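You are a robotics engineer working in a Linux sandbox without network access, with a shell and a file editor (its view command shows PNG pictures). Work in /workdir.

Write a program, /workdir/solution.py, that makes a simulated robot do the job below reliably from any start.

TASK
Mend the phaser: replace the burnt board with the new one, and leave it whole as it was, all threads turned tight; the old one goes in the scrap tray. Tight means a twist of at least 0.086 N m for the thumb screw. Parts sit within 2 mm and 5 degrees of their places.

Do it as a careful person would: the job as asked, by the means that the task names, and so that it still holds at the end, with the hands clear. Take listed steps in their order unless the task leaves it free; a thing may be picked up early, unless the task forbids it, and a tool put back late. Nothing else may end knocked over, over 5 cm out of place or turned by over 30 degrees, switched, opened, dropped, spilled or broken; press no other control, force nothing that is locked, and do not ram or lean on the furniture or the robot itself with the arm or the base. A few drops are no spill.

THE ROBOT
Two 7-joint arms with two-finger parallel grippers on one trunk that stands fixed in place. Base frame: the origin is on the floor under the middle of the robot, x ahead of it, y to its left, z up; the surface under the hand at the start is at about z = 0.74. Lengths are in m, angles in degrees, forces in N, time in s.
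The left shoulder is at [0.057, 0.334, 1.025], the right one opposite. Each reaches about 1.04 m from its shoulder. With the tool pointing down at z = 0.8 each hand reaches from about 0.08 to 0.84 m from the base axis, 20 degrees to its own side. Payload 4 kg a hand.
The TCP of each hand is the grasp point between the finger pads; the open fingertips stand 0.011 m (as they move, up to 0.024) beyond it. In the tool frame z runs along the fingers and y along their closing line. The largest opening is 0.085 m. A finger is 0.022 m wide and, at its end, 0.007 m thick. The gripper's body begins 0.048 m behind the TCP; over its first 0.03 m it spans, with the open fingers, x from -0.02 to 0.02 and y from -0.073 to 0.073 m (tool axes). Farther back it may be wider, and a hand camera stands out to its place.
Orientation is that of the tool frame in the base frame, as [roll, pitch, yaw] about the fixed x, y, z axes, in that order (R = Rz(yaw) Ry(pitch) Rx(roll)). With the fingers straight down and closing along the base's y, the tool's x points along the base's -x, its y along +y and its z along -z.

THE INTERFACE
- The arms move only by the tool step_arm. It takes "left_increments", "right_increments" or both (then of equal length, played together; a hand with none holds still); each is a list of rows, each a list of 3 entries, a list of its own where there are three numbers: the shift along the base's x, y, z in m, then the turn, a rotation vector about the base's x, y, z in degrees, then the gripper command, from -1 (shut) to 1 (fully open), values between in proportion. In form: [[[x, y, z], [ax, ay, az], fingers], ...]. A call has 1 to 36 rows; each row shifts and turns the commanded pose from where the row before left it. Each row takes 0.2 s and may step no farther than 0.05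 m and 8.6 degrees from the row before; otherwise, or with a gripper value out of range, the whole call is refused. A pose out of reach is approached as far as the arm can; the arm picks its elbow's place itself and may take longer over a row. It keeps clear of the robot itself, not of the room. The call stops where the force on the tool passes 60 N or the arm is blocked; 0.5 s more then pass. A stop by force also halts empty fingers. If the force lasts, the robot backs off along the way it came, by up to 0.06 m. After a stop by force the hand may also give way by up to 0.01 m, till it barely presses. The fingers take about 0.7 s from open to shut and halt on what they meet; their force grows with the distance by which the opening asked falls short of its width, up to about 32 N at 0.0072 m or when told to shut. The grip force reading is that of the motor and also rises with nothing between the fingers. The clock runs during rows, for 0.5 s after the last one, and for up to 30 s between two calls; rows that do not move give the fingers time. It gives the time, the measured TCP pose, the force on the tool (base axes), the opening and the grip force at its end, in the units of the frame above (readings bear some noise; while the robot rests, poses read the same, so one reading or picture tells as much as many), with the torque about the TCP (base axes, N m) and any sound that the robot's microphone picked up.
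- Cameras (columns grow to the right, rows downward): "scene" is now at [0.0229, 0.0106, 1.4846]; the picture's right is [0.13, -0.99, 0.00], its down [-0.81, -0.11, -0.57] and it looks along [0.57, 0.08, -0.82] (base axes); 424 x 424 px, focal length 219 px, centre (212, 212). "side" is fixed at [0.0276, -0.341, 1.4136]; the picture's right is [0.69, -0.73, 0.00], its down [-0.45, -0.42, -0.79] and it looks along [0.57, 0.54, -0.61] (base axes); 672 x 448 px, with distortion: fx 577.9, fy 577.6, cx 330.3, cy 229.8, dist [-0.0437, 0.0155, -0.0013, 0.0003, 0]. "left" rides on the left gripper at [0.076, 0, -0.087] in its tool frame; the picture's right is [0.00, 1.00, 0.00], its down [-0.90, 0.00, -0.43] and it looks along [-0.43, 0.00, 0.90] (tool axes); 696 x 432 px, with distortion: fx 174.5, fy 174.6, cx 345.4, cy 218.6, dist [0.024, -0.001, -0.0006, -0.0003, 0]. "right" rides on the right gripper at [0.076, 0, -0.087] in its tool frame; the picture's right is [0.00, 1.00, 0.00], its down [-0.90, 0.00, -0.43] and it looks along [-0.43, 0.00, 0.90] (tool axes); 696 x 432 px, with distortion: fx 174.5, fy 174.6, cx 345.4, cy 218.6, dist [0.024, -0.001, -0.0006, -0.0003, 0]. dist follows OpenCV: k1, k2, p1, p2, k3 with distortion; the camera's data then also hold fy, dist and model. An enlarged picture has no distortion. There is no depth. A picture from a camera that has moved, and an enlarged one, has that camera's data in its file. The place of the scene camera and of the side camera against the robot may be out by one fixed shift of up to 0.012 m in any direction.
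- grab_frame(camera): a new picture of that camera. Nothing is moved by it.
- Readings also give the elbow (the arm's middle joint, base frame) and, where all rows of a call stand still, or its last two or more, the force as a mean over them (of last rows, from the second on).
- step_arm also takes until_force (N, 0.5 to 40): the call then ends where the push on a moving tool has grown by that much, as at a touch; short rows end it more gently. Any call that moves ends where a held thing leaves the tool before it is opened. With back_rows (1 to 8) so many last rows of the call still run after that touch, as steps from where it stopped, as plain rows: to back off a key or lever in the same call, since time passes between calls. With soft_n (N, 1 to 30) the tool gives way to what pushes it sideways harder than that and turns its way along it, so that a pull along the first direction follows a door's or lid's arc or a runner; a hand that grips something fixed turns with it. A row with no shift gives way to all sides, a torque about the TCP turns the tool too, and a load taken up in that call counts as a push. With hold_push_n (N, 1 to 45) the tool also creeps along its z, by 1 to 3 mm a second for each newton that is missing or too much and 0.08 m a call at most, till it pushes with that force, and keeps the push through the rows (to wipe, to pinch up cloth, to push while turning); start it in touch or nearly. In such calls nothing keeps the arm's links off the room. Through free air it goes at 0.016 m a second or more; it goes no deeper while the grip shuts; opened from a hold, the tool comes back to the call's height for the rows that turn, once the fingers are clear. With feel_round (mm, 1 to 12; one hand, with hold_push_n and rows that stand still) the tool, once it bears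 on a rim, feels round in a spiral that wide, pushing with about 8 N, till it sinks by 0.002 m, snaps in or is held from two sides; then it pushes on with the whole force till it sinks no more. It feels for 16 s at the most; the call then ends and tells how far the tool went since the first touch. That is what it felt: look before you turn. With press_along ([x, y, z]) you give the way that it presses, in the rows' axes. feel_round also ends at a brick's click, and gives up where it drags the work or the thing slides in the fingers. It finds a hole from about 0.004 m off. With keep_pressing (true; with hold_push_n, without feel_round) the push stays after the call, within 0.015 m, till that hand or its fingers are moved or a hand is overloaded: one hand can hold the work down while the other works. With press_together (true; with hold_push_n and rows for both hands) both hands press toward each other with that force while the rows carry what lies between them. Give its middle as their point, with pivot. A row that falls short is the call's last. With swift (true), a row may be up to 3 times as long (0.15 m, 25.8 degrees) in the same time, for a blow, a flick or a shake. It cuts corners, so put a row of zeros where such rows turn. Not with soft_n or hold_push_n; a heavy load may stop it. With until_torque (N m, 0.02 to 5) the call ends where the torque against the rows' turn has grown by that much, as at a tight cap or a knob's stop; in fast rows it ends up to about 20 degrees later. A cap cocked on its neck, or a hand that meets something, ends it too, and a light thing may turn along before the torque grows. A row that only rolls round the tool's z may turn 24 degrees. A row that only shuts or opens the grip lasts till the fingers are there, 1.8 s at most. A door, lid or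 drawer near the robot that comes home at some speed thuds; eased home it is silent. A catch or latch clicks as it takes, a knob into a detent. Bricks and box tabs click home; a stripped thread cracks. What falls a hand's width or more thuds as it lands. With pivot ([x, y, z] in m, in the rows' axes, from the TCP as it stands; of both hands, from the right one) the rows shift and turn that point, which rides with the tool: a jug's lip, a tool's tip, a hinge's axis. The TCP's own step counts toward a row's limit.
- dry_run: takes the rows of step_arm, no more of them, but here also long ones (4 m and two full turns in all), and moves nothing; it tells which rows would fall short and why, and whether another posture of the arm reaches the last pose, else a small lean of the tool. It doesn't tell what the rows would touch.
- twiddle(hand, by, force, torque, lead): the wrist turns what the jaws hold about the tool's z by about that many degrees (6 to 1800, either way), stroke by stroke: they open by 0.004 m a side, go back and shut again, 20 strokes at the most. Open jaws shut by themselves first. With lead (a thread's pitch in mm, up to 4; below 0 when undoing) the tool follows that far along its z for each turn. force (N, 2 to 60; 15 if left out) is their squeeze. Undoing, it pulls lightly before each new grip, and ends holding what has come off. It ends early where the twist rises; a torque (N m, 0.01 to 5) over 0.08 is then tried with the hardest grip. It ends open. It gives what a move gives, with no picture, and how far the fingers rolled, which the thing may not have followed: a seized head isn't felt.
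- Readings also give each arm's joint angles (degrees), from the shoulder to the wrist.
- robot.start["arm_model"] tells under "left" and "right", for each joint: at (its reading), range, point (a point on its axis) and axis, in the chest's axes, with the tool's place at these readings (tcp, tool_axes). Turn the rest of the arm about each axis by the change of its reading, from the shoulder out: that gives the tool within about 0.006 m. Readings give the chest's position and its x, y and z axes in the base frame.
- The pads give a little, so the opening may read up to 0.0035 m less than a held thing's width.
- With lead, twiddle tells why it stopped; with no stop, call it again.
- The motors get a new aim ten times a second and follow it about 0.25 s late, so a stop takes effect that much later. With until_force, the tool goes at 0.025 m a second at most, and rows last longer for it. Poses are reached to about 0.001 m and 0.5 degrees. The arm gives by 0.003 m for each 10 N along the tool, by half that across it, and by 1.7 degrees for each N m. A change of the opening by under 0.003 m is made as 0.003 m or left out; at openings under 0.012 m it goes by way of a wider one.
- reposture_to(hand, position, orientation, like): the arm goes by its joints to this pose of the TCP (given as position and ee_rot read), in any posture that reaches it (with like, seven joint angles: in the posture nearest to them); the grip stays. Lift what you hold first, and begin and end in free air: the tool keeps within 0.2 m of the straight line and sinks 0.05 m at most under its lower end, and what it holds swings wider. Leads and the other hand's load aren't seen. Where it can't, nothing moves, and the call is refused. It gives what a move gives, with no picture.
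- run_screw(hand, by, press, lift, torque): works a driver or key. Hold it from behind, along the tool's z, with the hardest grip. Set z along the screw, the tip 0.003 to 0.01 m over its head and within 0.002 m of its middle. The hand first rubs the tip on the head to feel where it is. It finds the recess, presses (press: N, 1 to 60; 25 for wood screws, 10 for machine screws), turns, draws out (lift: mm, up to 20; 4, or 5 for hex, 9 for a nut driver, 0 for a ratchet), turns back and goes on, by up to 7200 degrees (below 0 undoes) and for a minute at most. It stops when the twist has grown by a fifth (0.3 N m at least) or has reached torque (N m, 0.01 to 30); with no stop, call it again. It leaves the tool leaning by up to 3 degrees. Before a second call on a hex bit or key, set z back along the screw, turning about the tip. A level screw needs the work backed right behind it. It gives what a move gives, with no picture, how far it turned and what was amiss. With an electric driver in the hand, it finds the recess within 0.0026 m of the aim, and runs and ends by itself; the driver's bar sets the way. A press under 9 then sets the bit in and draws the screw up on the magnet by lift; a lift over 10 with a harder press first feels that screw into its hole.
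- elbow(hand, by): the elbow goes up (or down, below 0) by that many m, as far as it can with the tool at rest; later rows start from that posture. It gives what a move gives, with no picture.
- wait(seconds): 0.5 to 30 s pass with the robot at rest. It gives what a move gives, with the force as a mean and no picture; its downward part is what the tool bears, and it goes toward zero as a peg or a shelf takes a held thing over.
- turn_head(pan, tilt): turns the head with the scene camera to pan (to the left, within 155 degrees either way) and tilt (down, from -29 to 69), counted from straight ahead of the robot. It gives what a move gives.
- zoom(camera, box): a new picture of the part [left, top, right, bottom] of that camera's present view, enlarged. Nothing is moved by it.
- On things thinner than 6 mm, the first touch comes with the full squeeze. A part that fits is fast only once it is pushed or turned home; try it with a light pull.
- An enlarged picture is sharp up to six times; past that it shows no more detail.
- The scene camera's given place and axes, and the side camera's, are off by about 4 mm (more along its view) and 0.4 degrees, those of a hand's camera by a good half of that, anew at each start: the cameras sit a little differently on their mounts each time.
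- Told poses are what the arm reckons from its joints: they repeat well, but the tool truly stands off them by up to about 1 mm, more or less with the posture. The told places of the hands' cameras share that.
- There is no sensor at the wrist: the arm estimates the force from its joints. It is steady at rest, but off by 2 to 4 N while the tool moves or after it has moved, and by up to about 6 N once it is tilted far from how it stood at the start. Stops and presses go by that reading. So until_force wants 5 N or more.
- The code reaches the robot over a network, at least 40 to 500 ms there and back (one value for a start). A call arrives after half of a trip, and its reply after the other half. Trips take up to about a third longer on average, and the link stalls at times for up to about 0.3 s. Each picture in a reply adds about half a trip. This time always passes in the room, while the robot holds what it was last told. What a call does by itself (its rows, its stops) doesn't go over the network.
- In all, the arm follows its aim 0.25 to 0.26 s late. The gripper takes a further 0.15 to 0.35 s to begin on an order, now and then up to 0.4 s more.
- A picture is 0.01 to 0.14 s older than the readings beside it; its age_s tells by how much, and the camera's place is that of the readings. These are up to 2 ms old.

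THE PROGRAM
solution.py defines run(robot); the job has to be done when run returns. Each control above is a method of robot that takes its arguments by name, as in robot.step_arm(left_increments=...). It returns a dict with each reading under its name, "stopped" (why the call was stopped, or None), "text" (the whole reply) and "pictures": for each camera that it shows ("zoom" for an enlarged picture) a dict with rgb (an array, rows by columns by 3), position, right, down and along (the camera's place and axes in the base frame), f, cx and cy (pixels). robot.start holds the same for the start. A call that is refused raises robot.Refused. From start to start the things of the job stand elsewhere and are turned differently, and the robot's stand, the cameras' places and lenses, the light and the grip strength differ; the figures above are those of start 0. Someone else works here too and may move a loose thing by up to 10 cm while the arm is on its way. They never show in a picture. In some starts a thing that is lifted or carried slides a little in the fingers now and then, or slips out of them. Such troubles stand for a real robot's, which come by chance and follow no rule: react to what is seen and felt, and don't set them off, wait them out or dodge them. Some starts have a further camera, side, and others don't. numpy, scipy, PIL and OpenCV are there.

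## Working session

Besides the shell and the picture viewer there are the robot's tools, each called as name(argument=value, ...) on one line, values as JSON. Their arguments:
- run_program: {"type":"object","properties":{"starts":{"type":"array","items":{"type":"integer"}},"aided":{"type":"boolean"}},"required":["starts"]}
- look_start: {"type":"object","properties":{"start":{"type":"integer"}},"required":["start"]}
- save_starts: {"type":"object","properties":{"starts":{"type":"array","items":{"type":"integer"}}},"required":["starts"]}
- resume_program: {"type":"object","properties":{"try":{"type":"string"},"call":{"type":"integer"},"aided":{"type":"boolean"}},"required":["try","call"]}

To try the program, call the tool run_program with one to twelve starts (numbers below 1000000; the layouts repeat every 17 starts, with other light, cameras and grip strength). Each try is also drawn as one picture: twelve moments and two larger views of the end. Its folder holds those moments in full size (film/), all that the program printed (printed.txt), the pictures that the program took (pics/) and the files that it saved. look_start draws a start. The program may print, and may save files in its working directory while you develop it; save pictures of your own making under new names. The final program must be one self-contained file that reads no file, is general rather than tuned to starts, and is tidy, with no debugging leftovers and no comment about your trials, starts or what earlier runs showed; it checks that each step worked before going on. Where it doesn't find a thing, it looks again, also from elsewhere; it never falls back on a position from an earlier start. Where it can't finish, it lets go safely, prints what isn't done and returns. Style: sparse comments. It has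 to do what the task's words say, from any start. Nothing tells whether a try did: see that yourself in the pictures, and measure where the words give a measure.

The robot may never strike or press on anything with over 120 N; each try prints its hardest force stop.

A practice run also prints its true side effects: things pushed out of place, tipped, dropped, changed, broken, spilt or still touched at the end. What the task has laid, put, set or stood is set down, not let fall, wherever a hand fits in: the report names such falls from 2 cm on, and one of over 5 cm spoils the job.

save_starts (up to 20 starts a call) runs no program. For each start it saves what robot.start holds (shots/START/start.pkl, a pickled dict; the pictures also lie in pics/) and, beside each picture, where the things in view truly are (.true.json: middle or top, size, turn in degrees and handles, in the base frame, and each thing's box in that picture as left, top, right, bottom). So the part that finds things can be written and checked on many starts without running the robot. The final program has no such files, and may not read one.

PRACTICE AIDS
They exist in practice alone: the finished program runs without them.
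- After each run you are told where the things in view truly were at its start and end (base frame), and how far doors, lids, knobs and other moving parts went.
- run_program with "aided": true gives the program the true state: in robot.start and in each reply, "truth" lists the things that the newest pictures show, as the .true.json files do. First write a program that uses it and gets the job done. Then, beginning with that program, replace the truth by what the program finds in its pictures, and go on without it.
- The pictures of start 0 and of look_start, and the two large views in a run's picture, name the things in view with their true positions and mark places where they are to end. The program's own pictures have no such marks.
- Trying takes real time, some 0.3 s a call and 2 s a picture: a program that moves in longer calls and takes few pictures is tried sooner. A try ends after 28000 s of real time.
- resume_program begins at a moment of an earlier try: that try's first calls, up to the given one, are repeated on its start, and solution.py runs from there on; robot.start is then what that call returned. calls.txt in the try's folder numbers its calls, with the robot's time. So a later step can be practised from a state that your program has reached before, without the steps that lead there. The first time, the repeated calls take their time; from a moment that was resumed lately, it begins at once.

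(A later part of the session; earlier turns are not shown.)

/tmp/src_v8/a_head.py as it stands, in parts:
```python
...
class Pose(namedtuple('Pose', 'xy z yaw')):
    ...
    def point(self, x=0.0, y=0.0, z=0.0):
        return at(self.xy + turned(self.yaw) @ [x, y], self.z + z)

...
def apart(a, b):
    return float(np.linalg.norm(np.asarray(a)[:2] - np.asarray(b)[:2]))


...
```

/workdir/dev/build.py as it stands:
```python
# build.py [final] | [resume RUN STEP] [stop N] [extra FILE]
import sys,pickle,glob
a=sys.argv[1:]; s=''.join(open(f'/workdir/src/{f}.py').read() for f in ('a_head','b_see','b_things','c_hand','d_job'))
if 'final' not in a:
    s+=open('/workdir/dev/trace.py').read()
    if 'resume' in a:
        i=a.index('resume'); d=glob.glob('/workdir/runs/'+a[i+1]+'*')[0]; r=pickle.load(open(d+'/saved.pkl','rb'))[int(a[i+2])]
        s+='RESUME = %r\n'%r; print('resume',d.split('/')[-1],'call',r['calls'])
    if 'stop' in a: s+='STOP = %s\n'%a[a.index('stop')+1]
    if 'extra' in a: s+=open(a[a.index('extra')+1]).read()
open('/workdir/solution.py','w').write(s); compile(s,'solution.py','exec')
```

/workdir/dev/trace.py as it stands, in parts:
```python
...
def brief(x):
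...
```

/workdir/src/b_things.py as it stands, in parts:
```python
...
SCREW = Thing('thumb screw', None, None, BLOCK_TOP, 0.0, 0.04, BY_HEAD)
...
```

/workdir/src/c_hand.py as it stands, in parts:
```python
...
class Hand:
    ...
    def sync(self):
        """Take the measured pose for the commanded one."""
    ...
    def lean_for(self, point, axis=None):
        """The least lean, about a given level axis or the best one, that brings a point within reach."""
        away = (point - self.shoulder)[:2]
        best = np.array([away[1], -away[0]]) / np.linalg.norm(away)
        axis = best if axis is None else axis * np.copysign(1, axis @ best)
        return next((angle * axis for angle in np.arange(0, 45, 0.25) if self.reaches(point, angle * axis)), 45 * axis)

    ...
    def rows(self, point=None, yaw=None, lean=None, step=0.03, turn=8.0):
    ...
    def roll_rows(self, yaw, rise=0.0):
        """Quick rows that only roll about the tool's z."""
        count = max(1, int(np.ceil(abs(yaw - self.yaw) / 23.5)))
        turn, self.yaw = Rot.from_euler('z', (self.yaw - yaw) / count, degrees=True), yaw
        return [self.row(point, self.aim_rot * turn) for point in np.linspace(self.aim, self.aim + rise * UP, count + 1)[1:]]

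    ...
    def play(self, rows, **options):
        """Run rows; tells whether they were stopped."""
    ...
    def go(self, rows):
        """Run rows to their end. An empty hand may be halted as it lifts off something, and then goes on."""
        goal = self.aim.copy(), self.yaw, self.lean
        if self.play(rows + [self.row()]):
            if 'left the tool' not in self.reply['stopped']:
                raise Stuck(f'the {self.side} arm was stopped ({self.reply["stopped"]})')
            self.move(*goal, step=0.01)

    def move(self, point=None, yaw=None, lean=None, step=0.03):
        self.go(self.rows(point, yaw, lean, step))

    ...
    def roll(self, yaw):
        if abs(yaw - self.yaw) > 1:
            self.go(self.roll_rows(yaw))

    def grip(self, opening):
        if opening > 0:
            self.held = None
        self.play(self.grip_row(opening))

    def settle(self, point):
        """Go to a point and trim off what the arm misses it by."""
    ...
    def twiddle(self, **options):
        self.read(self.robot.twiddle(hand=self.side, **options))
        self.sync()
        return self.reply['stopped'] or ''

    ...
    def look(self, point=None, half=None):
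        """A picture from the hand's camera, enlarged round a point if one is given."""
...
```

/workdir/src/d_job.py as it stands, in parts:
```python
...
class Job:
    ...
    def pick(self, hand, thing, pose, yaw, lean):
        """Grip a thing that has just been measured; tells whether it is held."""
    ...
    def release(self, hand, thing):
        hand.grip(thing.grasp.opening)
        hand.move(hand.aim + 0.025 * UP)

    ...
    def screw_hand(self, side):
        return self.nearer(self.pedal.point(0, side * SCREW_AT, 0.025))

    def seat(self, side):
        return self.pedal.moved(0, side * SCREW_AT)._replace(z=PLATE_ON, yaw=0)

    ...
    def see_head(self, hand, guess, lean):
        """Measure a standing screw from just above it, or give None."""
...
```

```bash
cd /workdir && awk '/=== STEP 1/,/=== STEP 3/' runs/085_start9/log.txt | grep -v "home \|spot\|until_force" | cut -c1-200 | sed -E 's/back [^;]*; new [^;]*; //' | sed -n 1,70p
```

```text
   58 #40  === STEP 1 undoing the right screw
   58 #40  undo_screw  -1
   58 #40   see_head  R <700.0 -162.4 811.5 y0.0> [0.1302 -0.4828]
   60 #43       T v8 thumb 700 -57 813 y0 t0; thumb 700 -162 813 y0 t0; phaser 700 -110 783 y0 t0; screw 655 -280 749 y0 t0
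   60 #43    head v8 <699.6 -162.4 811.5 y0.0> from <700.0 -162.4 811.5 y0.0>
   60 #43   -> <699.6 -162.4 811.5 y0.0>
   60 #43   pick  R thumb screw <699.6 -162.4 811.5 y0.0> 0 [0.1302 -0.4828]
   64 #47    settled [0.2 0.1 0.1] lean [ 0.1 -0.5] yaw 0.0 J [-2, 69, -59, 48, 54, 82, 142]
   66 #48   -> True
   66 #48   unscrew  R
   66 #48    strokes  R 8 -1
  171 #57    * r {'hand': 'right', 'by': -720, 'lead': -0.7} [ 698.5 -163.5  823.1] [180.0, 0.9, -170.1] F [0.3, 1.3, -1.3] w 0.0167 fingers rolled: -190.0 | strokes: 2 | stopped: it has come off its 
  172 #59       T v9 thumb 700 -58 813 y0 t0; thumb 700 -163 823 y187 t2; phaser 700 -110 783 y0 t0; screw 655 -280 749 y0 t0
  172 #59    head v9 <699.3 -163.7 820.8 y9.9> from <698.8 -163.4 820.8 y9.9>
  175 #61   park_screw  R -1
  175 #61    carry_to  R screw block -0.022 0 0.045
  177 #63        T v10 thumb 700 -58 813 y0 t0; thumb 668 -302 805 y177 t2; screw 655 -280 749 y0 t0; phaser 700 -110 783 y0 t0
  177 #63     fit v10 280 <654.6 -280.1 758.0 y-0.1> q0.92 from <654.6 -280.1 758.0 y0.0>
  177 #63    -> <654.6 -302.1 758.0 y0.0>
  177 #63    check_grip  R
  177 #64        T v11 thumb 700 -58 813 y0 t0; thumb 668 -302 804 y177 t2; screw 655 -280 749 y0 t0; phaser 700 -110 783 y0 t0
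  177 #64     head v11 <667.0 -303.0 802.2 y0.0> from <667.2 -302.7 802.2 y0.0>
  177 #64    -> True
  177 #64    insert  R <654.6 -302.1 758.0 y0.0> 0.009 0.0045
  183 #69     settled [ 0.1 -0.3 -0.2] lean [ 0.2 -0.9] yaw 0.0 J [-20, 62, -49, 72, 47, 65, 148]
  187 #71     over goal thum -0.8
  187 #71    -> True
  189 #73  -> True
  189 #73  === STEP 2 undoing the left screw
  189 #73  undo_screw  1
  189 #73   see_head  R <699.9 -57.4 811.5 y0.0> [2.5867 -5.9631]
  192 #76       T v12 thumb 700 -58 813 y0 t0; thumb 656 -302 759 y177 t0; phaser 700 -110 783 y0 t0; screw 655 -280 749 y0 t0
  192 #76    head v12 <699.0 -58.3 811.5 y0.0> from <699.9 -57.4 811.5 y0.0>
  192 #76   -> <699.0 -58.3 811.5 y0.0>
  192 #76   pick  R thumb screw <699.0 -58.3 811.5 y0.0> 0 [2.5867 -5.9631]
  200 #83    settled [-0.3 -0.3  0.5] lean [ 2.6 -6. ] yaw 0.0 J [8, 66, -48, 49, 46, 73, 137]
  201 #84   -> True
  201 #84   unscrew  R
  201 #84    strokes  R 8 -1
  307 #93    * r {'hand': 'right', 'by': -720, 'lead': -0.7} [694.5 -58.3 824.5] [179.5, 7.1, -160.5] F [0.2, 0.2, 0.4] w 0.0163 fingers rolled: -200.0 | strokes: 2 | stopped: it has come off its thre
  308 #95       T v13 thumb 698 -58 825 y215 t10; thumb 656 -302 759 y177 t0; phaser 700 -110 783 y0 t0; screw 655 -280 749 y0 t0
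  308 #95    head v13 <694.8 -58.9 821.8 y19.5> from <697.1 -57.6 821.8 y19.5>
  310 #97   park_screw  R 1
  310 #97    carry_to  R screw block 0.022 0 0.045
  314 #100        T v14 thumb 658 -258 805 y196 t10; thumb 656 -302 759 y177 t0; screw 655 -280 749 y0 t0; phaser 700 -110 783 y0 t0
  314 #100     fit v14 280 <654.8 -280.1 758.3 y-0.0> q0.82 from <654.7 -279.9 758.0 y0.0>
  314 #100    -> <654.8 -258.1 758.0 y0.0>
  314 #100    check_grip  R
  314 #101        T v15 thumb 658 -258 805 y196 t10; thumb 656 -302 759 y177 t0; screw 655 -280 749 y0 t0; phaser 700 -110 783 y0 t0
  314 #101     head v15 <655.3 -259.5 802.3 y0.0> from <654.3 -259.0 802.3 y0.0>
  314 #101    -> True
  314 #101    insert  R <654.8 -258.1 758.0 y0.0> 0.009 0.0045
  320 #106     settled [-0.1  0.6 -0.6] lean [ 2.8 -6.5] yaw 0.0 J [-13, 55, -36, 79, 36, 50, 149]
  322 #108     over goal thum 9.3
  327 #113     settled [-0.1 -0.8 -0.2] lean [ 2.9 -6.4] yaw 0.2 J [-13, 55, -36, 78, 36, 51, 149]
  330 #115     over goal thum 9.3
  334 #119     settled [ 0.1  0.1 -0.5] lean [ 2.9 -6.3] yaw 0.2 J [-13, 55, -36, 79, 36, 50, 149]
  336 #121     over goal thum 9.0
  341 #126     settled [-0.5  0.2 -0.2] lean [ 2.9 -6.4] yaw 0.2 J [-13, 55, -36, 79, 36, 50, 149]
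  344 #128     over goal thum 9.1
  348 #132     settled [ 0.2  0.2 -0.2] lean [ 2.9 -6.3] yaw 0.2 J [-13, 55, -36, 79, 36, 50, 149]
  351 #134     over goal thum 9.1
  354 #137     settled [ 0.   0.2 -0.1] lean [ 2.9 -6.4] yaw 0.2 J [-13, 56, -36, 78, 36, 50, 149]
  356 #139     over goal thum 9.5
  359 #142     settled [ 0.   0.2 -0.7] lean [ 2.9 -6.5] yaw 0.1 J [-13, 55, -36, 79, 37, 50, 149]
  363 #144     over goal thum 1.0
  363 #144    -> True
  365 #146  -> True
  365 #146  === STEP 3 taking the plate off
```

```bash
cd /workdir && ls dev; grep -il "moment" dev/* runs/*/solution.py 2>/dev/null | head -20
```

```text
SH.pkl
build.py
burnt.pkl
data1.py
dg.py
ed.py
fallen.pkl
last.py
lg.sh
lib.py
lr.sh
mk.sh
mkdrop.sh
mksurvey.sh
pr.sh
sd.sh
show.py
t1.py
t10.py
t2.py
t3.py
t4.py
t5.py
t6.py
t7.py
t8.py
t9.py
tile.py
trace.py
tt.sh
vl.py
x.py
x_brace.py
x_drop.py
x_ins.py
x_lost.py
x_sdata.py
x_sdrop.py
x_survey.py
dev/lib.py
runs/003_start0/solution.py
runs/004_start0/solution.py
runs/005_start0/solution.py
runs/006_start0/solution.py
runs/007_start0/solution.py
runs/008_start0/solution.py
runs/009_start0/solution.py
runs/010_start0/solution.py
runs/011_start0/solution.py
runs/012_start0/solution.py
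runs/013_start0/solution.py
runs/014_start0/solution.py
runs/015_start0/solution.py
runs/016_start0/solution.py
runs/017_start0/solution.py
runs/018_start1/solution.py
runs/018_start10/solution.py
runs/018_start11/solution.py
runs/018_start12/solution.py
```

```bash
cd /workdir && cat > dev/x_tight.py <<'E'
def steps(job):
    _steps2(job)
    def test(side):
        hand = job.screw_hand(side); seat = job.seat(side); lean = hand.lean_for(seat.point(z=.02))
        screw = job.see_head(hand, seat, lean); job.pick(hand, SCREW, screw, 0, lean); hand.held = None
        def read():
            r = job.robot.wait(seconds=0.5); hand.look(screw.point(), 0.04)
            t = [t for t in STATE['truth'] if t['name'] == 'thumb screw' and apart(t['centre'], screw.xy) < 0.01][0]
            print('side', side, 'hand yaw %.1f' % hand.yaw, 'Mz', r[hand.side + '_moment'][2], 'screw yaw', t['yaw'], {k: v for k, v in t.items() if k not in ('name', 'centre', 'size', 'yaw', 'tilt', 'foot_top_z', 'box')})
        read()
        for k in [1] * 8 + [3] * 4 + [10] * 2:
            hand.go(hand.roll_rows(hand.yaw + k)); read()
        job.release(hand, SCREW)
        return True
    return [('t', 20, 't', test, -1), ('t', 21, 't', test, 1)]
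_steps2 = Job.steps; Job.steps = steps
E
python dev/build.py resume 084_start143 8 extra dev/x_tight.py; tail -3 runs/084_start143/calls.txt | cut -c1-150
```

```text
resume 084_start143 call 300
358 874.6 s step_arm
359 877.1 s step_arm
360 877.9 s step_arm
```

resume_program(try="084_start143", call=360, aided=true)

```text
start 143: the program ran to its end; ended at 974 s after 117 calls; force stops 0; side effects: none; picture: runs/086_start143/film.png
truly, at the start (base frame, m): back plate middle [0.55, -0.01, 0.813], turned -90.0 degrees; new board middle [0.391, 0.035, 0.752], turned 162.0 degrees; thumb screw middle [0.55, 0.043, 0.813], turned -90.0 degrees; thumb screw middle [0.55, -0.062, 0.813], turned -90.0 degrees; scrap top [0.612, -0.193, 0.744], turned -90.0 degrees; pole piece middle [0.532, -0.296, 0.759], turned -90.0 degrees; screw block middle [0.505, -0.18, 0.749], turned -90.0 degrees; pole piece middle [0.568, -0.296, 0.759], turned -90.0 degrees; pole piece middle [0.532, -0.328, 0.759], turned -90.0 degrees; pole piece middle [0.568, -0.328, 0.759], turned -90.0 degrees; pole piece middle [0.532, -0.36, 0.759], turned -90.0 degrees; scrap tray middle [0.612, -0.193, 0.751], turned -90.0 degrees; pole piece middle [0.568, -0.36, 0.759], turned -90.0 degrees; pole block middle [0.55, -0.344, 0.748], turned -90.0 degrees; pole piece middle [0.532, -0.392, 0.759], turned -90.0 degrees; phaser pedal middle [0.55, -0.01, 0.783], turned -90.0 degrees
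truly, at the end (base frame, m): back plate middle [0.55, -0.009, 0.813], turned -90.0 degrees; new board middle [0.55, 0.005, 0.792], turned -90.0 degrees; thumb screw middle [0.549, 0.043, 0.813], turned 51.0 degrees; thumb screw middle [0.55, -0.062, 0.813], turned 34.0 degrees; burnt board middle [0.609, -0.193, 0.756], turned -90.0 degrees; scrap top [0.612, -0.193, 0.744], turned -90.0 degrees; bone top nut middle [0.515, 0.401, 0.753], turned 0.0 degrees; bush nut middle [0.495, 0.449, 0.752], turned -39.0 degrees; bush washer middle [0.533, 0.449, 0.757], turned -90.0 degrees; bush nut middle [0.495, 0.491, 0.752], turned -56.0 degrees; bush washer middle [0.533, 0.491, 0.757], turned -90.0 degrees; fittings board middle [0.515, 0.485, 0.748], turned -90.0 degrees; ukulele neck middle [0.41, 0.598, 0.767], turned -90.0 degrees; bush nut middle [0.495, 0.533, 0.752], turned -73.0 degrees; neck stand middle [0.41, 0.582, 0.748], turned -90.0 degrees; bush washer middle [0.533, 0.533, 0.757], turned -90.0 degrees
side -1 hand yaw 0.0 Mz 0.01 screw yaw 34.0 {}
side -1 hand yaw 1.0 Mz -0.09 screw yaw 34.0 {}
side -1 hand yaw 2.0 Mz -0.05 screw yaw 34.0 {}
side -1 hand yaw 3.0 Mz 0.0 screw yaw 34.0 {}
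side -1 hand yaw 4.0 Mz -0.16 screw yaw 34.0 {}
side -1 hand yaw 5.0 Mz 0.03 screw yaw 34.0 {}
side -1 hand yaw 6.0 Mz -0.13 screw yaw 34.0 {}
side -1 hand yaw 7.0 Mz -0.14 screw yaw 34.0 {}
side -1 hand yaw 8.0 Mz -0.01 screw yaw 34.0 {}
side -1 hand yaw 11.0 Mz -0.2 screw yaw 34.0 {}
side -1 hand yaw 14.0 Mz -0.08 screw yaw 34.0 {}
side -1 hand yaw 17.0 Mz -0.17 screw yaw 34.0 {}
side -1 hand yaw 20.0 Mz -0.06 screw yaw 34.0 {}
side -1 hand yaw 30.0 Mz -0.06 screw yaw 34.0 {}
side -1 hand yaw 40.0 Mz -0.17 screw yaw 34.0 {}
side 1 hand yaw 0.0 Mz -0.11 screw yaw 51.0 {}
side 1 hand yaw 1.0 Mz -0.02 screw yaw 51.0 {}
side 1 hand yaw 2.0 Mz 0.0 screw yaw 51.0 {}
side 1 hand yaw 3.0 Mz -0.14 screw yaw 51.0 {}
side 1 hand yaw 4.0 Mz -0.12 screw yaw 51.0 {}
side 1 hand yaw 5.0 Mz -0.07 screw yaw 51.0 {}
side 1 hand yaw 6.0 Mz -0.19 screw yaw 51.0 {}
side 1 hand yaw 7.0 Mz -0.13 screw yaw 51.0 {}
side 1 hand yaw 8.0 Mz -0.15 screw yaw 51.0 {}
side 1 hand yaw 11.0 Mz -0.08 screw yaw 51.0 {}
side 1 hand yaw 14.0 Mz -0.14 screw yaw 51.0 {}
side 1 hand yaw 17.0 Mz -0.06 screw yaw 51.0 {}
side 1 hand yaw 20.0 Mz -0.03 screw yaw 51.0 {}
side 1 hand yaw 30.0 Mz -0.01 screw yaw 51.0 {}
side 1 hand yaw 40.0 Mz -0.04 screw yaw 51.0 {}
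ran through at 974 s
```

```bash
cd /workdir && python dev/build.py resume 084_start143 1 extra dev/x_tight.py
```

```text
resume 084_start143 call 40
```

resume_program(try="084_start143", call=40, aided=true)

```text
start 143: the program ran to its end; ended at 155 s after 121 calls; force stops 0; side effects: none; picture: runs/087_start143/film.png
truly, at the start (base frame, m): back plate middle [0.55, -0.01, 0.813], turned -90.0 degrees; new board middle [0.391, 0.035, 0.752], turned 162.0 degrees; thumb screw middle [0.55, 0.043, 0.813], turned -90.0 degrees; thumb screw middle [0.55, -0.062, 0.813], turned -90.0 degrees; scrap top [0.612, -0.193, 0.744], turned -90.0 degrees; pole piece middle [0.532, -0.296, 0.759], turned -90.0 degrees; screw block middle [0.505, -0.18, 0.749], turned -90.0 degrees; pole piece middle [0.568, -0.296, 0.759], turned -90.0 degrees; pole piece middle [0.532, -0.328, 0.759], turned -90.0 degrees; pole piece middle [0.568, -0.328, 0.759], turned -90.0 degrees; pole piece middle [0.532, -0.36, 0.759], turned -90.0 degrees; scrap tray middle [0.612, -0.193, 0.751], turned -90.0 degrees; pole piece middle [0.568, -0.36, 0.759], turned -90.0 degrees; pole block middle [0.55, -0.344, 0.748], turned -90.0 degrees; pole piece middle [0.532, -0.392, 0.759], turned -90.0 degrees; phaser pedal middle [0.55, -0.01, 0.783], turned -90.0 degrees
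truly, at the end (base frame, m): back plate middle [0.55, -0.009, 0.813], turned -90.0 degrees; new board middle [0.391, 0.035, 0.752], turned 162.0 degrees; thumb screw middle [0.55, 0.043, 0.814], turned -50.0 degrees; thumb screw middle [0.55, -0.062, 0.814], turned -50.0 degrees; scrap top [0.612, -0.193, 0.744], turned -90.0 degrees; bone top nut middle [0.515, 0.401, 0.753], turned 0.0 degrees; pole piece middle [0.532, -0.36, 0.759], turned -90.0 degrees; bush nut middle [0.495, 0.449, 0.752], turned -39.0 degrees; pole piece middle [0.532, -0.328, 0.759], turned -90.0 degrees; pole piece middle [0.532, -0.392, 0.759], turned -90.0 degrees; pole piece middle [0.532, -0.296, 0.759], turned -90.0 degrees; bush washer middle [0.533, 0.449, 0.757], turned -90.0 degrees; bush nut middle [0.495, 0.491, 0.752], turned -56.0 degrees; pole piece middle [0.568, -0.36, 0.759], turned -90.0 degrees; pole block middle [0.55, -0.344, 0.748], turned -90.0 degrees; pole piece middle [0.568, -0.328, 0.759], turned -90.0 degrees
side -1 hand yaw 0.0 Mz -0.06 screw yaw -90.0 {}
side -1 hand yaw 1.0 Mz -0.11 screw yaw -89.0 {}
side -1 hand yaw 2.0 Mz -0.14 screw yaw -88.0 {}
side -1 hand yaw 3.0 Mz -0.12 screw yaw -87.0 {}
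side -1 hand yaw 4.0 Mz -0.2 screw yaw -86.0 {}
side -1 hand yaw 5.0 Mz -0.19 screw yaw -85.0 {}
side -1 hand yaw 6.0 Mz -0.12 screw yaw -84.0 {}
side -1 hand yaw 7.0 Mz -0.21 screw yaw -83.0 {}
side -1 hand yaw 8.0 Mz -0.16 screw yaw -82.0 {}
side -1 hand yaw 11.0 Mz 0.0 screw yaw -79.0 {}
side -1 hand yaw 14.0 Mz 0.07 screw yaw -76.0 {}
side -1 hand yaw 17.0 Mz 0.02 screw yaw -73.0 {}
side -1 hand yaw 20.0 Mz -0.08 screw yaw -70.0 {}
side -1 hand yaw 30.0 Mz -0.05 screw yaw -60.0 {}
side -1 hand yaw 40.0 Mz -0.01 screw yaw -50.0 {}
side 1 hand yaw 0.0 Mz 0.01 screw yaw -90.0 {}
side 1 hand yaw 1.0 Mz 0.07 screw yaw -89.0 {}
side 1 hand yaw 2.0 Mz 0.04 screw yaw -88.0 {}
side 1 hand yaw 3.0 Mz 0.17 screw yaw -87.0 {}
side 1 hand yaw 4.0 Mz 0.1 screw yaw -86.0 {}
side 1 hand yaw 5.0 Mz 0.13 screw yaw -85.0 {}
side 1 hand yaw 6.0 Mz -0.07 screw yaw -84.0 {}
side 1 hand yaw 7.0 Mz -0.01 screw yaw -83.0 {}
side 1 hand yaw 8.0 Mz -0.15 screw yaw -82.0 {}
side 1 hand yaw 11.0 Mz 0.03 screw yaw -79.0 {}
side 1 hand yaw 14.0 Mz -0.23 screw yaw -76.0 {}
side 1 hand yaw 17.0 Mz 0.09 screw yaw -73.0 {}
side 1 hand yaw 20.0 Mz -0.08 screw yaw -70.0 {}
side 1 hand yaw 30.0 Mz 0.1 screw yaw -60.0 {}
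side 1 hand yaw 40.0 Mz -0.04 screw yaw -50.0 {}
ran through at 155 s
```

```bash
cd /workdir && cat > dev/x_tight.py <<'E'
def steps(job):
    _steps2(job)
    def test(side):
        hand = job.screw_hand(side); seat = job.seat(side); lean = hand.lean_for(seat.point(z=.02))
        screw = job.see_head(hand, seat, lean); job.pick(hand, SCREW, screw, 0, lean); hand.held = None
        def yaw():
            hand.look(screw.point(), 0.04)
            return [t for t in STATE['truth'] if t['name'] == 'thumb screw' and apart(t['centre'], screw.xy) < 0.01][0]['yaw']
        for name, opening, way in (('air', 0.027, 1), ('undo', 0, 1), ('do', 0, -1)):
            out = []
            for tq in (0.06, 0.1, 0.15, 0.2, 0.3, 0.45):
                for rep in range(2):
                    hand.grip(0.027); hand.roll(-40 if way > 0 else 0); hand.settle(screw.point(z=0.002)); hand.grip(opening); y0 = hand.yaw
                    st = hand.play(hand.rows(yaw=hand.yaw + 30 * way, turn=2.0), until_torque=tq); hand.sync()
                    out.append('%.2f:%s%.0f(%.2f)' % (tq, 'STOP' if st else '', hand.yaw - y0, hand.reply[hand.side + '_moment'][2]))
                out.append('y%.0f |' % yaw())
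            print(side, name, *out)
        job.release(hand, SCREW)
        return True
    return [('t', 20, 't', test, -1), ('t', 21, 't', test, 1)]
_steps2 = Job.steps; Job.steps = steps
E
python dev/build.py resume 084_start143 8 extra dev/x_tight.py
```

```text
resume 084_start143 call 300
```

resume_program(try="084_start143", call=360, aided=true)

```text
start 143: the program ran to its end; ended at 1547 s after 549 calls; force stops 0; side effects: none; picture: runs/088_start143/film.png
truly, at the start (base frame, m): back plate middle [0.55, -0.01, 0.813], turned -90.0 degrees; new board middle [0.391, 0.035, 0.752], turned 162.0 degrees; thumb screw middle [0.55, 0.043, 0.813], turned -90.0 degrees; thumb screw middle [0.55, -0.062, 0.813], turned -90.0 degrees; scrap top [0.612, -0.193, 0.744], turned -90.0 degrees; pole piece middle [0.532, -0.296, 0.759], turned -90.0 degrees; screw block middle [0.505, -0.18, 0.749], turned -90.0 degrees; pole piece middle [0.568, -0.296, 0.759], turned -90.0 degrees; pole piece middle [0.532, -0.328, 0.759], turned -90.0 degrees; pole piece middle [0.568, -0.328, 0.759], turned -90.0 degrees; pole piece middle [0.532, -0.36, 0.759], turned -90.0 degrees; scrap tray middle [0.612, -0.193, 0.751], turned -90.0 degrees; pole piece middle [0.568, -0.36, 0.759], turned -90.0 degrees; pole block middle [0.55, -0.344, 0.748], turned -90.0 degrees; pole piece middle [0.532, -0.392, 0.759], turned -90.0 degrees; phaser pedal middle [0.55, -0.01, 0.783], turned -90.0 degrees
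truly, at the end (base frame, m): back plate middle [0.551, -0.01, 0.813], turned -90.0 degrees; thumb screw middle [0.55, 0.042, 0.813], turned 41.0 degrees; thumb screw middle [0.551, -0.063, 0.813], turned 33.0 degrees; burnt board middle [0.609, -0.193, 0.756], turned -90.0 degrees; scrap top [0.612, -0.193, 0.744], turned -90.0 degrees; bone top nut middle [0.515, 0.401, 0.753], turned 0.0 degrees; pole piece middle [0.532, -0.36, 0.759], turned -90.0 degrees; bush nut middle [0.495, 0.449, 0.752], turned -39.0 degrees; pole piece middle [0.532, -0.328, 0.759], turned -90.0 degrees; pole piece middle [0.532, -0.392, 0.759], turned -90.0 degrees; pole piece middle [0.532, -0.296, 0.759], turned -90.0 degrees; bush washer middle [0.533, 0.449, 0.757], turned -90.0 degrees; bush nut middle [0.495, 0.491, 0.752], turned -56.0 degrees; pole piece middle [0.568, -0.36, 0.759], turned -90.0 degrees; pole block middle [0.55, -0.344, 0.748], turned -90.0 degrees; pole piece middle [0.568, -0.328, 0.759], turned -90.0 degrees
-1 air 0.06:STOP3(-0.10) 0.06:STOP4(-0.20) y34 | 0.10:STOP1(0.05) 0.10:STOP4(-0.11) y34 | 0.15:STOP2(-0.16) 0.15:30(-0.07) y34 | 0.20:STOP26(-0.18) 0.20:30(-0.08) y34 | 0.30:30(-0.01) 0.30:STOP15(-0.23) y34 | 0.45:30(-0.02) 0.45:30(-0.07) y34 |
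-1 undo 0.06:STOP1(-0.01) 0.06:STOP0(-0.09) y35 | 0.10:STOP0(0.01) 0.10:STOP10(-0.09) y43 | 0.15:STOP26(-0.07) 0.15:STOP3(-0.17) y64 | 0.20:30(-0.06) 0.20:STOP10(-0.07) y104 | 0.30:30(0.03) 0.30:30(-0.19) y163 | 0.45:30(-0.11) 0.45:30(-0.19) y-139 |
-1 do 0.06:STOP-2(-0.23) 0.06:STOP-1(-0.09) y-141 | 0.10:-30(-0.21) 0.10:-30(-0.22) y162 | 0.15:STOP-10(0.02) 0.15:STOP-6(0.00) y146 | 0.20:-30(-0.01) 0.20:-30(-0.09) y85 | 0.30:STOP-21(-0.05) 0.30:-29(0.00) y47 | 0.45:STOP-8(-0.14) 0.45:-29(-0.12) y32 |
1 air 0.06:29(-0.12) 0.06:30(-0.18) y51 | 0.10:STOP6(-0.15) 0.10:STOP23(-0.14) y51 | 0.15:30(-0.04) 0.15:30(0.12) y51 | 0.20:30(-0.01) 0.20:30(-0.14) y51 | 0.30:30(-0.04) 0.30:30(-0.20) y51 | 0.45:30(-0.04) 0.45:30(-0.25) y51 |
1 undo 0.06:STOP1(-0.27) 0.06:STOP1(0.04) y51 | 0.10:STOP1(-0.08) 0.10:STOP1(0.08) y51 | 0.15:STOP2(-0.11) 0.15:STOP1(-0.04) y52 | 0.20:STOP3(0.14) 0.20:STOP2(-0.10) y58 | 0.30:STOP6(-0.13) 0.30:30(-0.15) y94 | 0.45:30(-0.04) 0.45:30(-0.11) y155 |
1 do 0.06:STOP-4(-0.17) 0.06:STOP-6(-0.15) y145 | 0.10:-30(-0.13) 0.10:STOP-16(-0.21) y100 | 0.15:STOP-3(-0.12) 0.15:-30(-0.24) y73 | 0.20:STOP-5(-0.14) 0.20:STOP-8(-0.10) y66 | 0.30:STOP-12(-0.02) 0.30:-29(0.07) y49 | 0.45:STOP-7(0.02) 0.45:STOP-26(-0.19) y41 |
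ran through at 1547 s
```

```bash
cd /workdir && grep -v "T v" runs/086_start143/log.txt | cut -c1-220 | head -30; grep -v "T v" runs/088_start143/log.txt | cut -c1-220 | head -14; grep "until_torque" runs/088_start143/log.txt | cut -c1-170 | sed -n '13,36p'
```

```text
  880 #304  === STEP 20 t
  880 #304  see_head  R <551.2 -62.2 811.5 y0.0> [0.0000 -0.0000]
  882 #305   home l [-72, 34, -106, 104, 33, 88, 142]
  883 #307   head v0 <547.5 -65.3 811.5 y0.0> from <551.2 -62.2 811.5 y0.0>
  883 #307  -> <547.5 -65.3 811.5 y0.0>
  883 #307  pick  R thumb screw <547.5 -65.3 811.5 y0.0> 0 [0.0000 -0.0000]
  887 #310   * r {'until_force': 8} [ 357.4 -468.6 1006.1] [-179.8, 0.0, -179.7] F [0.4, 0.2, -0.6] w 0.0269 
  891 #312  -> False
  924 #358  === STEP 21 t
  924 #358  see_head  R <550.6 42.8 811.5 y0.0> [0.0000 -0.0000]
  928 #362   head v16 <547.5 40.3 811.5 y0.0> from <550.6 42.8 811.5 y0.0>
  928 #362  -> <547.5 40.3 811.5 y0.0>
  928 #362  pick  R thumb screw <547.5 40.3 811.5 y0.0> 0 [0.0000 -0.0000]
  931 #365   * r {'until_force': 8} [ 357.6 -363.2 1006.1] [-179.9, 0.4, -179.6] F [1.3, -0.3, -0.4] w 0.0269 
  936 #367  -> False
  969 #413  withdraw 
  974 #416   * r {} [ 255.1 -580.6 1147.8] [-180.0, 0.3, -179.8] F [0.6, 0.8, -1.2] w 0.0389 right hand out of reach, approached as far as the arm can: row 7 (row 7: joint 6, 7 at its end (1 is at the shoulder); short by
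  974 #416   home r [-103, 44, -122, 82, 42, 118, 176]
  880 #304  === STEP 20 t
  880 #304  see_head  R <551.2 -62.2 811.5 y0.0> [0.0000 -0.0000]
  882 #305   home l [-72, 34, -106, 104, 33, 88, 142]
  883 #307   head v0 <547.6 -65.1 811.5 y0.0> from <551.2 -62.2 811.5 y0.0>
  883 #307  -> <547.6 -65.1 811.5 y0.0>
  883 #307  pick  R thumb screw <547.6 -65.1 811.5 y0.0> 0 [0.0000 -0.0000]
  887 #310   * r {'until_force': 8} [ 357.1 -468.4 1006. ] [-179.8, 0.0, -179.7] F [0.6, 0.3, -0.8] w 0.0269 
  891 #312  -> False
  900 #318  settled [ -5.4 -11.8 192.7] lean [ 0. -0.] yaw -40.0 J [4, 43, -54, 62, 34, 90, 91]
  902 #320  * r {'until_torque': 0.06} [ 542.8  -77.  1006.3] [179.9, 0.0, 143.4] F [0.4, 0.0, -0.7] w 0.0269 stopped in row 3 (right hand): the torque grew by the amount asked; the commanded pose is now the measured one
  910 #324  settled [-0.1  0.  -0.2] lean [ 0.1 -0.1] yaw -40.0 J [4, 54, -48, 79, 42, 65, 82]
  911 #326  * r {'until_torque': 0.06} [547.7 -65.1 813.6] [179.9, 0.1, 143.6] F [0.7, 0.0, -0.9] w 0.0269 stopped in row 4 (right hand): the torque grew by the amount asked; the commanded pose is now the measured one
  914 #330  settled [ 0.1 -0.2  0. ] lean [ 0.  -0.1] yaw -40.0 J [4, 54, -48, 79, 42, 65, 82]
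  916 #332  * r {'until_torque': 0.1} [547.5 -65.  813.6] [179.9, 0.0, 141.3] F [0.6, -0.5, -1.0] w 0.0269 stopped in row 3 (right hand): the torque grew by the amount asked; the commanded pose is now the measured one
  998 #402  * r {'until_torque': 0.06} [549.4 -63.3 814.1] [179.5, 0.0, 141.1] F [1.3, 1.1, -1.4] w 0.0164 stopped in row 2 (right hand): the torque grew by the amount as
 1003 #407  * r {'until_torque': 0.06} [549.  -63.2 813.1] [179.2, -0.2, 140.3] F [1.0, 1.0, -1.6] w 0.0164 stopped in row 2 (right hand): the torque grew by the amount a
 1011 #415  * r {'until_torque': 0.1} [549.1 -63.3 814.7] [178.7, -0.1, 140.6] F [1.0, 0.1, -1.0] w 0.0164 stopped in row 2 (right hand): the torque grew by the amount as
 1020 #422  * r {'until_torque': 0.1} [548.6 -63.5 814.7] [178.7, 0.2, 150.7] F [1.3, 0.3, -0.5] w 0.0164 stopped in row 7 (right hand): the torque grew by the amount ask
 1028 #428  * r {'until_torque': 0.15} [548.9 -63.3 814.6] [178.6, 0.6, 165.9] F [1.9, 1.1, -1.1] w 0.0164 stopped in row 15 (right hand): the torque grew by the amount a
 1036 #436  * r {'until_torque': 0.15} [549.4 -63.7 814.3] [178.2, 0.1, 143.4] F [1.7, 0.3, -0.4] w 0.0168 stopped in row 4 (right hand): the torque grew by the amount as
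 1044 #442  * r {'until_torque': 0.2} [547.8 -64.  815. ] [178.1, 1.1, 169.7] F [3.0, 2.8, 0.1] w 0.0164 
 1054 #450  * r {'until_torque': 0.2} [548.5 -63.6 813.6] [177.9, 0.3, 150.3] F [3.1, 0.3, -0.4] w 0.0164 stopped in row 7 (right hand): the torque grew by the amount ask
 1064 #457  * r {'until_torque': 0.3} [548.3 -63.8 814.4] [177.8, 1.1, 170.1] F [3.0, 3.6, 0.3] w 0.0168 
 1074 #464  * r {'until_torque': 0.3} [547.9 -63.7 813.9] [178.0, 1.2, 170.2] F [3.2, 3.5, -0.5] w 0.0168 
 1085 #473  * r {'until_torque': 0.45} [548.4 -64.  813.8] [177.9, 1.0, 170.1] F [3.2, 2.4, 0.6] w 0.0168 
 1096 #481  * r {'until_torque': 0.45} [548.5 -63.7 813.3] [177.9, 0.9, 169.9] F [2.8, 2.0, 1.0] w 0.0168 
 1106 #490  * r {'until_torque': 0.06} [546.7 -63.6 812.2] [178.2, 1.4, 178.1] F [1.2, 0.3, -0.2] w 0.0168 stopped in row 3 (right hand): the torque grew by the amount as
 1114 #498  * r {'until_torque': 0.06} [547.4 -63.7 813.9] [178.1, 1.5, 179.2] F [1.2, 0.5, -0.3] w 0.0168 stopped in row 2 (right hand): the torque grew by the amount as
 1121 #503  * r {'until_torque': 0.1} [547.5 -63.5 814.1] [177.5, 0.3, 149.4] F [1.4, 4.1, 0.0] w 0.0168 
 1132 #511  * r {'until_torque': 0.1} [547.1 -63.3 813.4] [177.3, 0.1, 150.3] F [1.6, 3.0, -0.4] w 0.0168 
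 1142 #520  * r {'until_torque': 0.15} [546.9 -63.6 813.4] [177.9, 1.5, 170.4] F [0.2, 0.5, -1.4] w 0.0168 stopped in row 6 (right hand): the torque grew by the amount as
 1148 #525  * r {'until_torque': 0.15} [546.8 -63.2 813.1] [178.0, 1.5, 173.7] F [0.0, 1.9, -1.6] w 0.0172 stopped in row 4 (right hand): the torque grew by the amount as
 1156 #531  * r {'until_torque': 0.2} [547.  -63.2 813.6] [177.2, 0.5, 150.3] F [3.1, 3.6, -1.2] w 0.0172 
 1168 #539  * r {'until_torque': 0.2} [547.9 -63.6 813.5] [177.2, 0.4, 150.1] F [1.9, 2.9, -1.1] w 0.0172 
 1180 #548  * r {'until_torque': 0.3} [546.5 -63.  813.5] [177.5, 1.0, 159.3] F [0.7, 1.4, -0.4] w 0.0172 stopped in row 11 (right hand): the torque grew by the amount as
 1189 #553  * r {'until_torque': 0.3} [546.8 -63.8 813.7] [176.7, 0.5, 150.7] F [1.6, 3.2, -1.0] w 0.0164 
 1199 #562  * r {'until_torque': 0.45} [547.2 -63.7 813.6] [177.5, 1.8, 172.3] F [2.9, -0.4, -0.6] w 0.0168 stopped in row 5 (right hand): the torque grew by the amount a
 1212 #570  * r {'until_torque': 0.45} [546.5 -64.  814.2] [176.3, 0.9, 150.7] F [2.4, 3.8, -0.5] w 0.0172 
```

```bash
cd /workdir && cat > dev/x_tight.py <<'E'
def steps(job):
    _steps2(job)
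    for h in job.hands: h.read(job.robot.wait(seconds=0.5)); h.sync()
    def test(side):
        hand = job.screw_hand(side); seat = job.seat(side); lean = hand.lean_for(seat.point(z=.02))
        screw = job.see_head(hand, seat, lean); print('picked', job.pick(hand, SCREW, screw, 0, lean), brief(screw)); hand.held = None
        def yaw():
            hand.look(screw.point(), 0.04)
            return [t for t in STATE['truth'] if t['name'] == 'thumb screw' and apart(t['centre'], screw.xy) < 0.01][0]['yaw']
        print('as the program left it', yaw())
        for rnd in range(2):
            hand.grip(0.027); hand.move(yaw=-100, lean=lean); hand.settle(screw.point(z=0.002)); hand.grip(0); hand.roll(-10)
            out = ['loosened y%.0f |' % yaw()]
            for tq in (0.03, 0.03, 0.06, 0.06, 0.09, 0.09, 0.12, 0.15, 0.15) + (0.2, 0.25, 0.3) * rnd:
                hand.grip(0.027); hand.settle(screw.point(z=0.002))
                s = hand.twiddle(by=360, lead=0.7, torque=tq)
                out.append('%.2f: rolled %.0f%s y%.0f |' % (tq, hand.reply['fingers rolled'], '' if 'torque asked' in s else ' (%s)' % s[:60], yaw()))
            print(side, *out)
        job.release(hand, SCREW)
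        return True
    return [('t', 20, 't', test, -1), ('t', 21, 't', test, 1)]
_steps2 = Job.steps; Job.steps = steps
E
python dev/build.py resume 084_start143 8 extra dev/x_tight.py
```

```text
resume 084_start143 call 300
```

resume_program(try="084_start143", call=360, aided=true)

```text
start 143: the program ran to its end; ended at 1677 s after 323 calls; force stops 0; side effects: none; picture: runs/089_start143/film.png
truly, at the start (base frame, m): back plate middle [0.55, -0.01, 0.813], turned -90.0 degrees; new board middle [0.391, 0.035, 0.752], turned 162.0 degrees; thumb screw middle [0.55, 0.043, 0.813], turned -90.0 degrees; thumb screw middle [0.55, -0.062, 0.813], turned -90.0 degrees; scrap top [0.612, -0.193, 0.744], turned -90.0 degrees; pole piece middle [0.532, -0.296, 0.759], turned -90.0 degrees; screw block middle [0.505, -0.18, 0.749], turned -90.0 degrees; pole piece middle [0.568, -0.296, 0.759], turned -90.0 degrees; pole piece middle [0.532, -0.328, 0.759], turned -90.0 degrees; pole piece middle [0.568, -0.328, 0.759], turned -90.0 degrees; pole piece middle [0.532, -0.36, 0.759], turned -90.0 degrees; scrap tray middle [0.612, -0.193, 0.751], turned -90.0 degrees; pole piece middle [0.568, -0.36, 0.759], turned -90.0 degrees; pole block middle [0.55, -0.344, 0.748], turned -90.0 degrees; pole piece middle [0.532, -0.392, 0.759], turned -90.0 degrees; phaser pedal middle [0.55, -0.01, 0.783], turned -90.0 degrees
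truly, at the end (base frame, m): back plate middle [0.551, -0.01, 0.813], turned -90.0 degrees; thumb screw middle [0.551, 0.042, 0.813], turned 26.0 degrees; thumb screw middle [0.551, -0.063, 0.813], turned 11.0 degrees; burnt board middle [0.609, -0.193, 0.756], turned -90.0 degrees; scrap top [0.612, -0.193, 0.744], turned -90.0 degrees; bone top nut middle [0.515, 0.401, 0.753], turned 0.0 degrees; pole piece middle [0.532, -0.36, 0.759], turned -90.0 degrees; bush nut middle [0.495, 0.449, 0.752], turned -39.0 degrees; pole piece middle [0.532, -0.392, 0.759], turned -90.0 degrees; pole piece middle [0.532, -0.328, 0.759], turned -90.0 degrees; pole piece middle [0.532, -0.296, 0.759], turned -90.0 degrees; bush washer middle [0.533, 0.449, 0.757], turned -90.0 degrees; bush nut middle [0.495, 0.491, 0.752], turned -56.0 degrees; pole piece middle [0.568, -0.36, 0.759], turned -90.0 degrees; pole block middle [0.55, -0.344, 0.748], turned -90.0 degrees; pole piece middle [0.568, -0.392, 0.759], turned -90.0 degrees
picked True <549.9 -61.7 811.5 y0.0>
as the program left it 34.0
-1 loosened y123 | 0.03: rolled 29 y81 | 0.03: rolled 1 y79 | 0.06: rolled 2 y63 | 0.06: rolled 1 y55 | 0.09: rolled 2 y52 | 0.09: rolled 1 y50 | 0.12: rolled 2 y46 | 0.15: rolled 2 y39 | 0.15: rolled 2 y36 |
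-1 loosened y124 | 0.03: rolled 28 y96 | 0.03: rolled 3 y81 | 0.06: rolled 2 y66 | 0.06: rolled 1 y64 | 0.09: rolled 2 y53 | 0.09: rolled 2 y50 | 0.12: rolled 2 y46 | 0.15: rolled 2 y40 | 0.15: rolled 2 y36 | 0.20: rolled 2 y30 | 0.25: rolled 30 y29 | 0.30: rolled 271 y11 |
picked True <549.3 43.2 811.5 y0.0>
as the program left it 51.0
1 loosened y125 | 0.03: rolled 28 y97 | 0.03: rolled 2 y88 | 0.06: rolled 2 y77 | 0.06: rolled 0 y75 | 0.09: rolled 2 y64 | 0.09: rolled 2 y60 | 0.12: rolled 2 y56 | 0.15: rolled 2 y50 | 0.15: rolled 2 y47 |
1 loosened y124 | 0.03: rolled 28 y95 | 0.03: rolled 2 y90 | 0.06: rolled 2 y78 | 0.06: rolled 1 y73 | 0.09: rolled 2 y66 | 0.09: rolled 2 y63 | 0.12: rolled 2 y59 | 0.15: rolled 2 y53 | 0.15: rolled 2 y49 | 0.20: rolled 2 y43 | 0.25: rolled 30 y42 | 0.30: rolled 265 y26 |
ran through at 1677 s
```

```bash
cd /workdir && python dev/build.py && tail -3 solution.py
```

```text
        say(traceback.format_exc()); print('EXC', repr(e)[:200])
    finally:
        pickle.dump(PICS, open('pics.pkl', 'wb')); pickle.dump(SAVED, open('saved.pkl', 'wb'))
```

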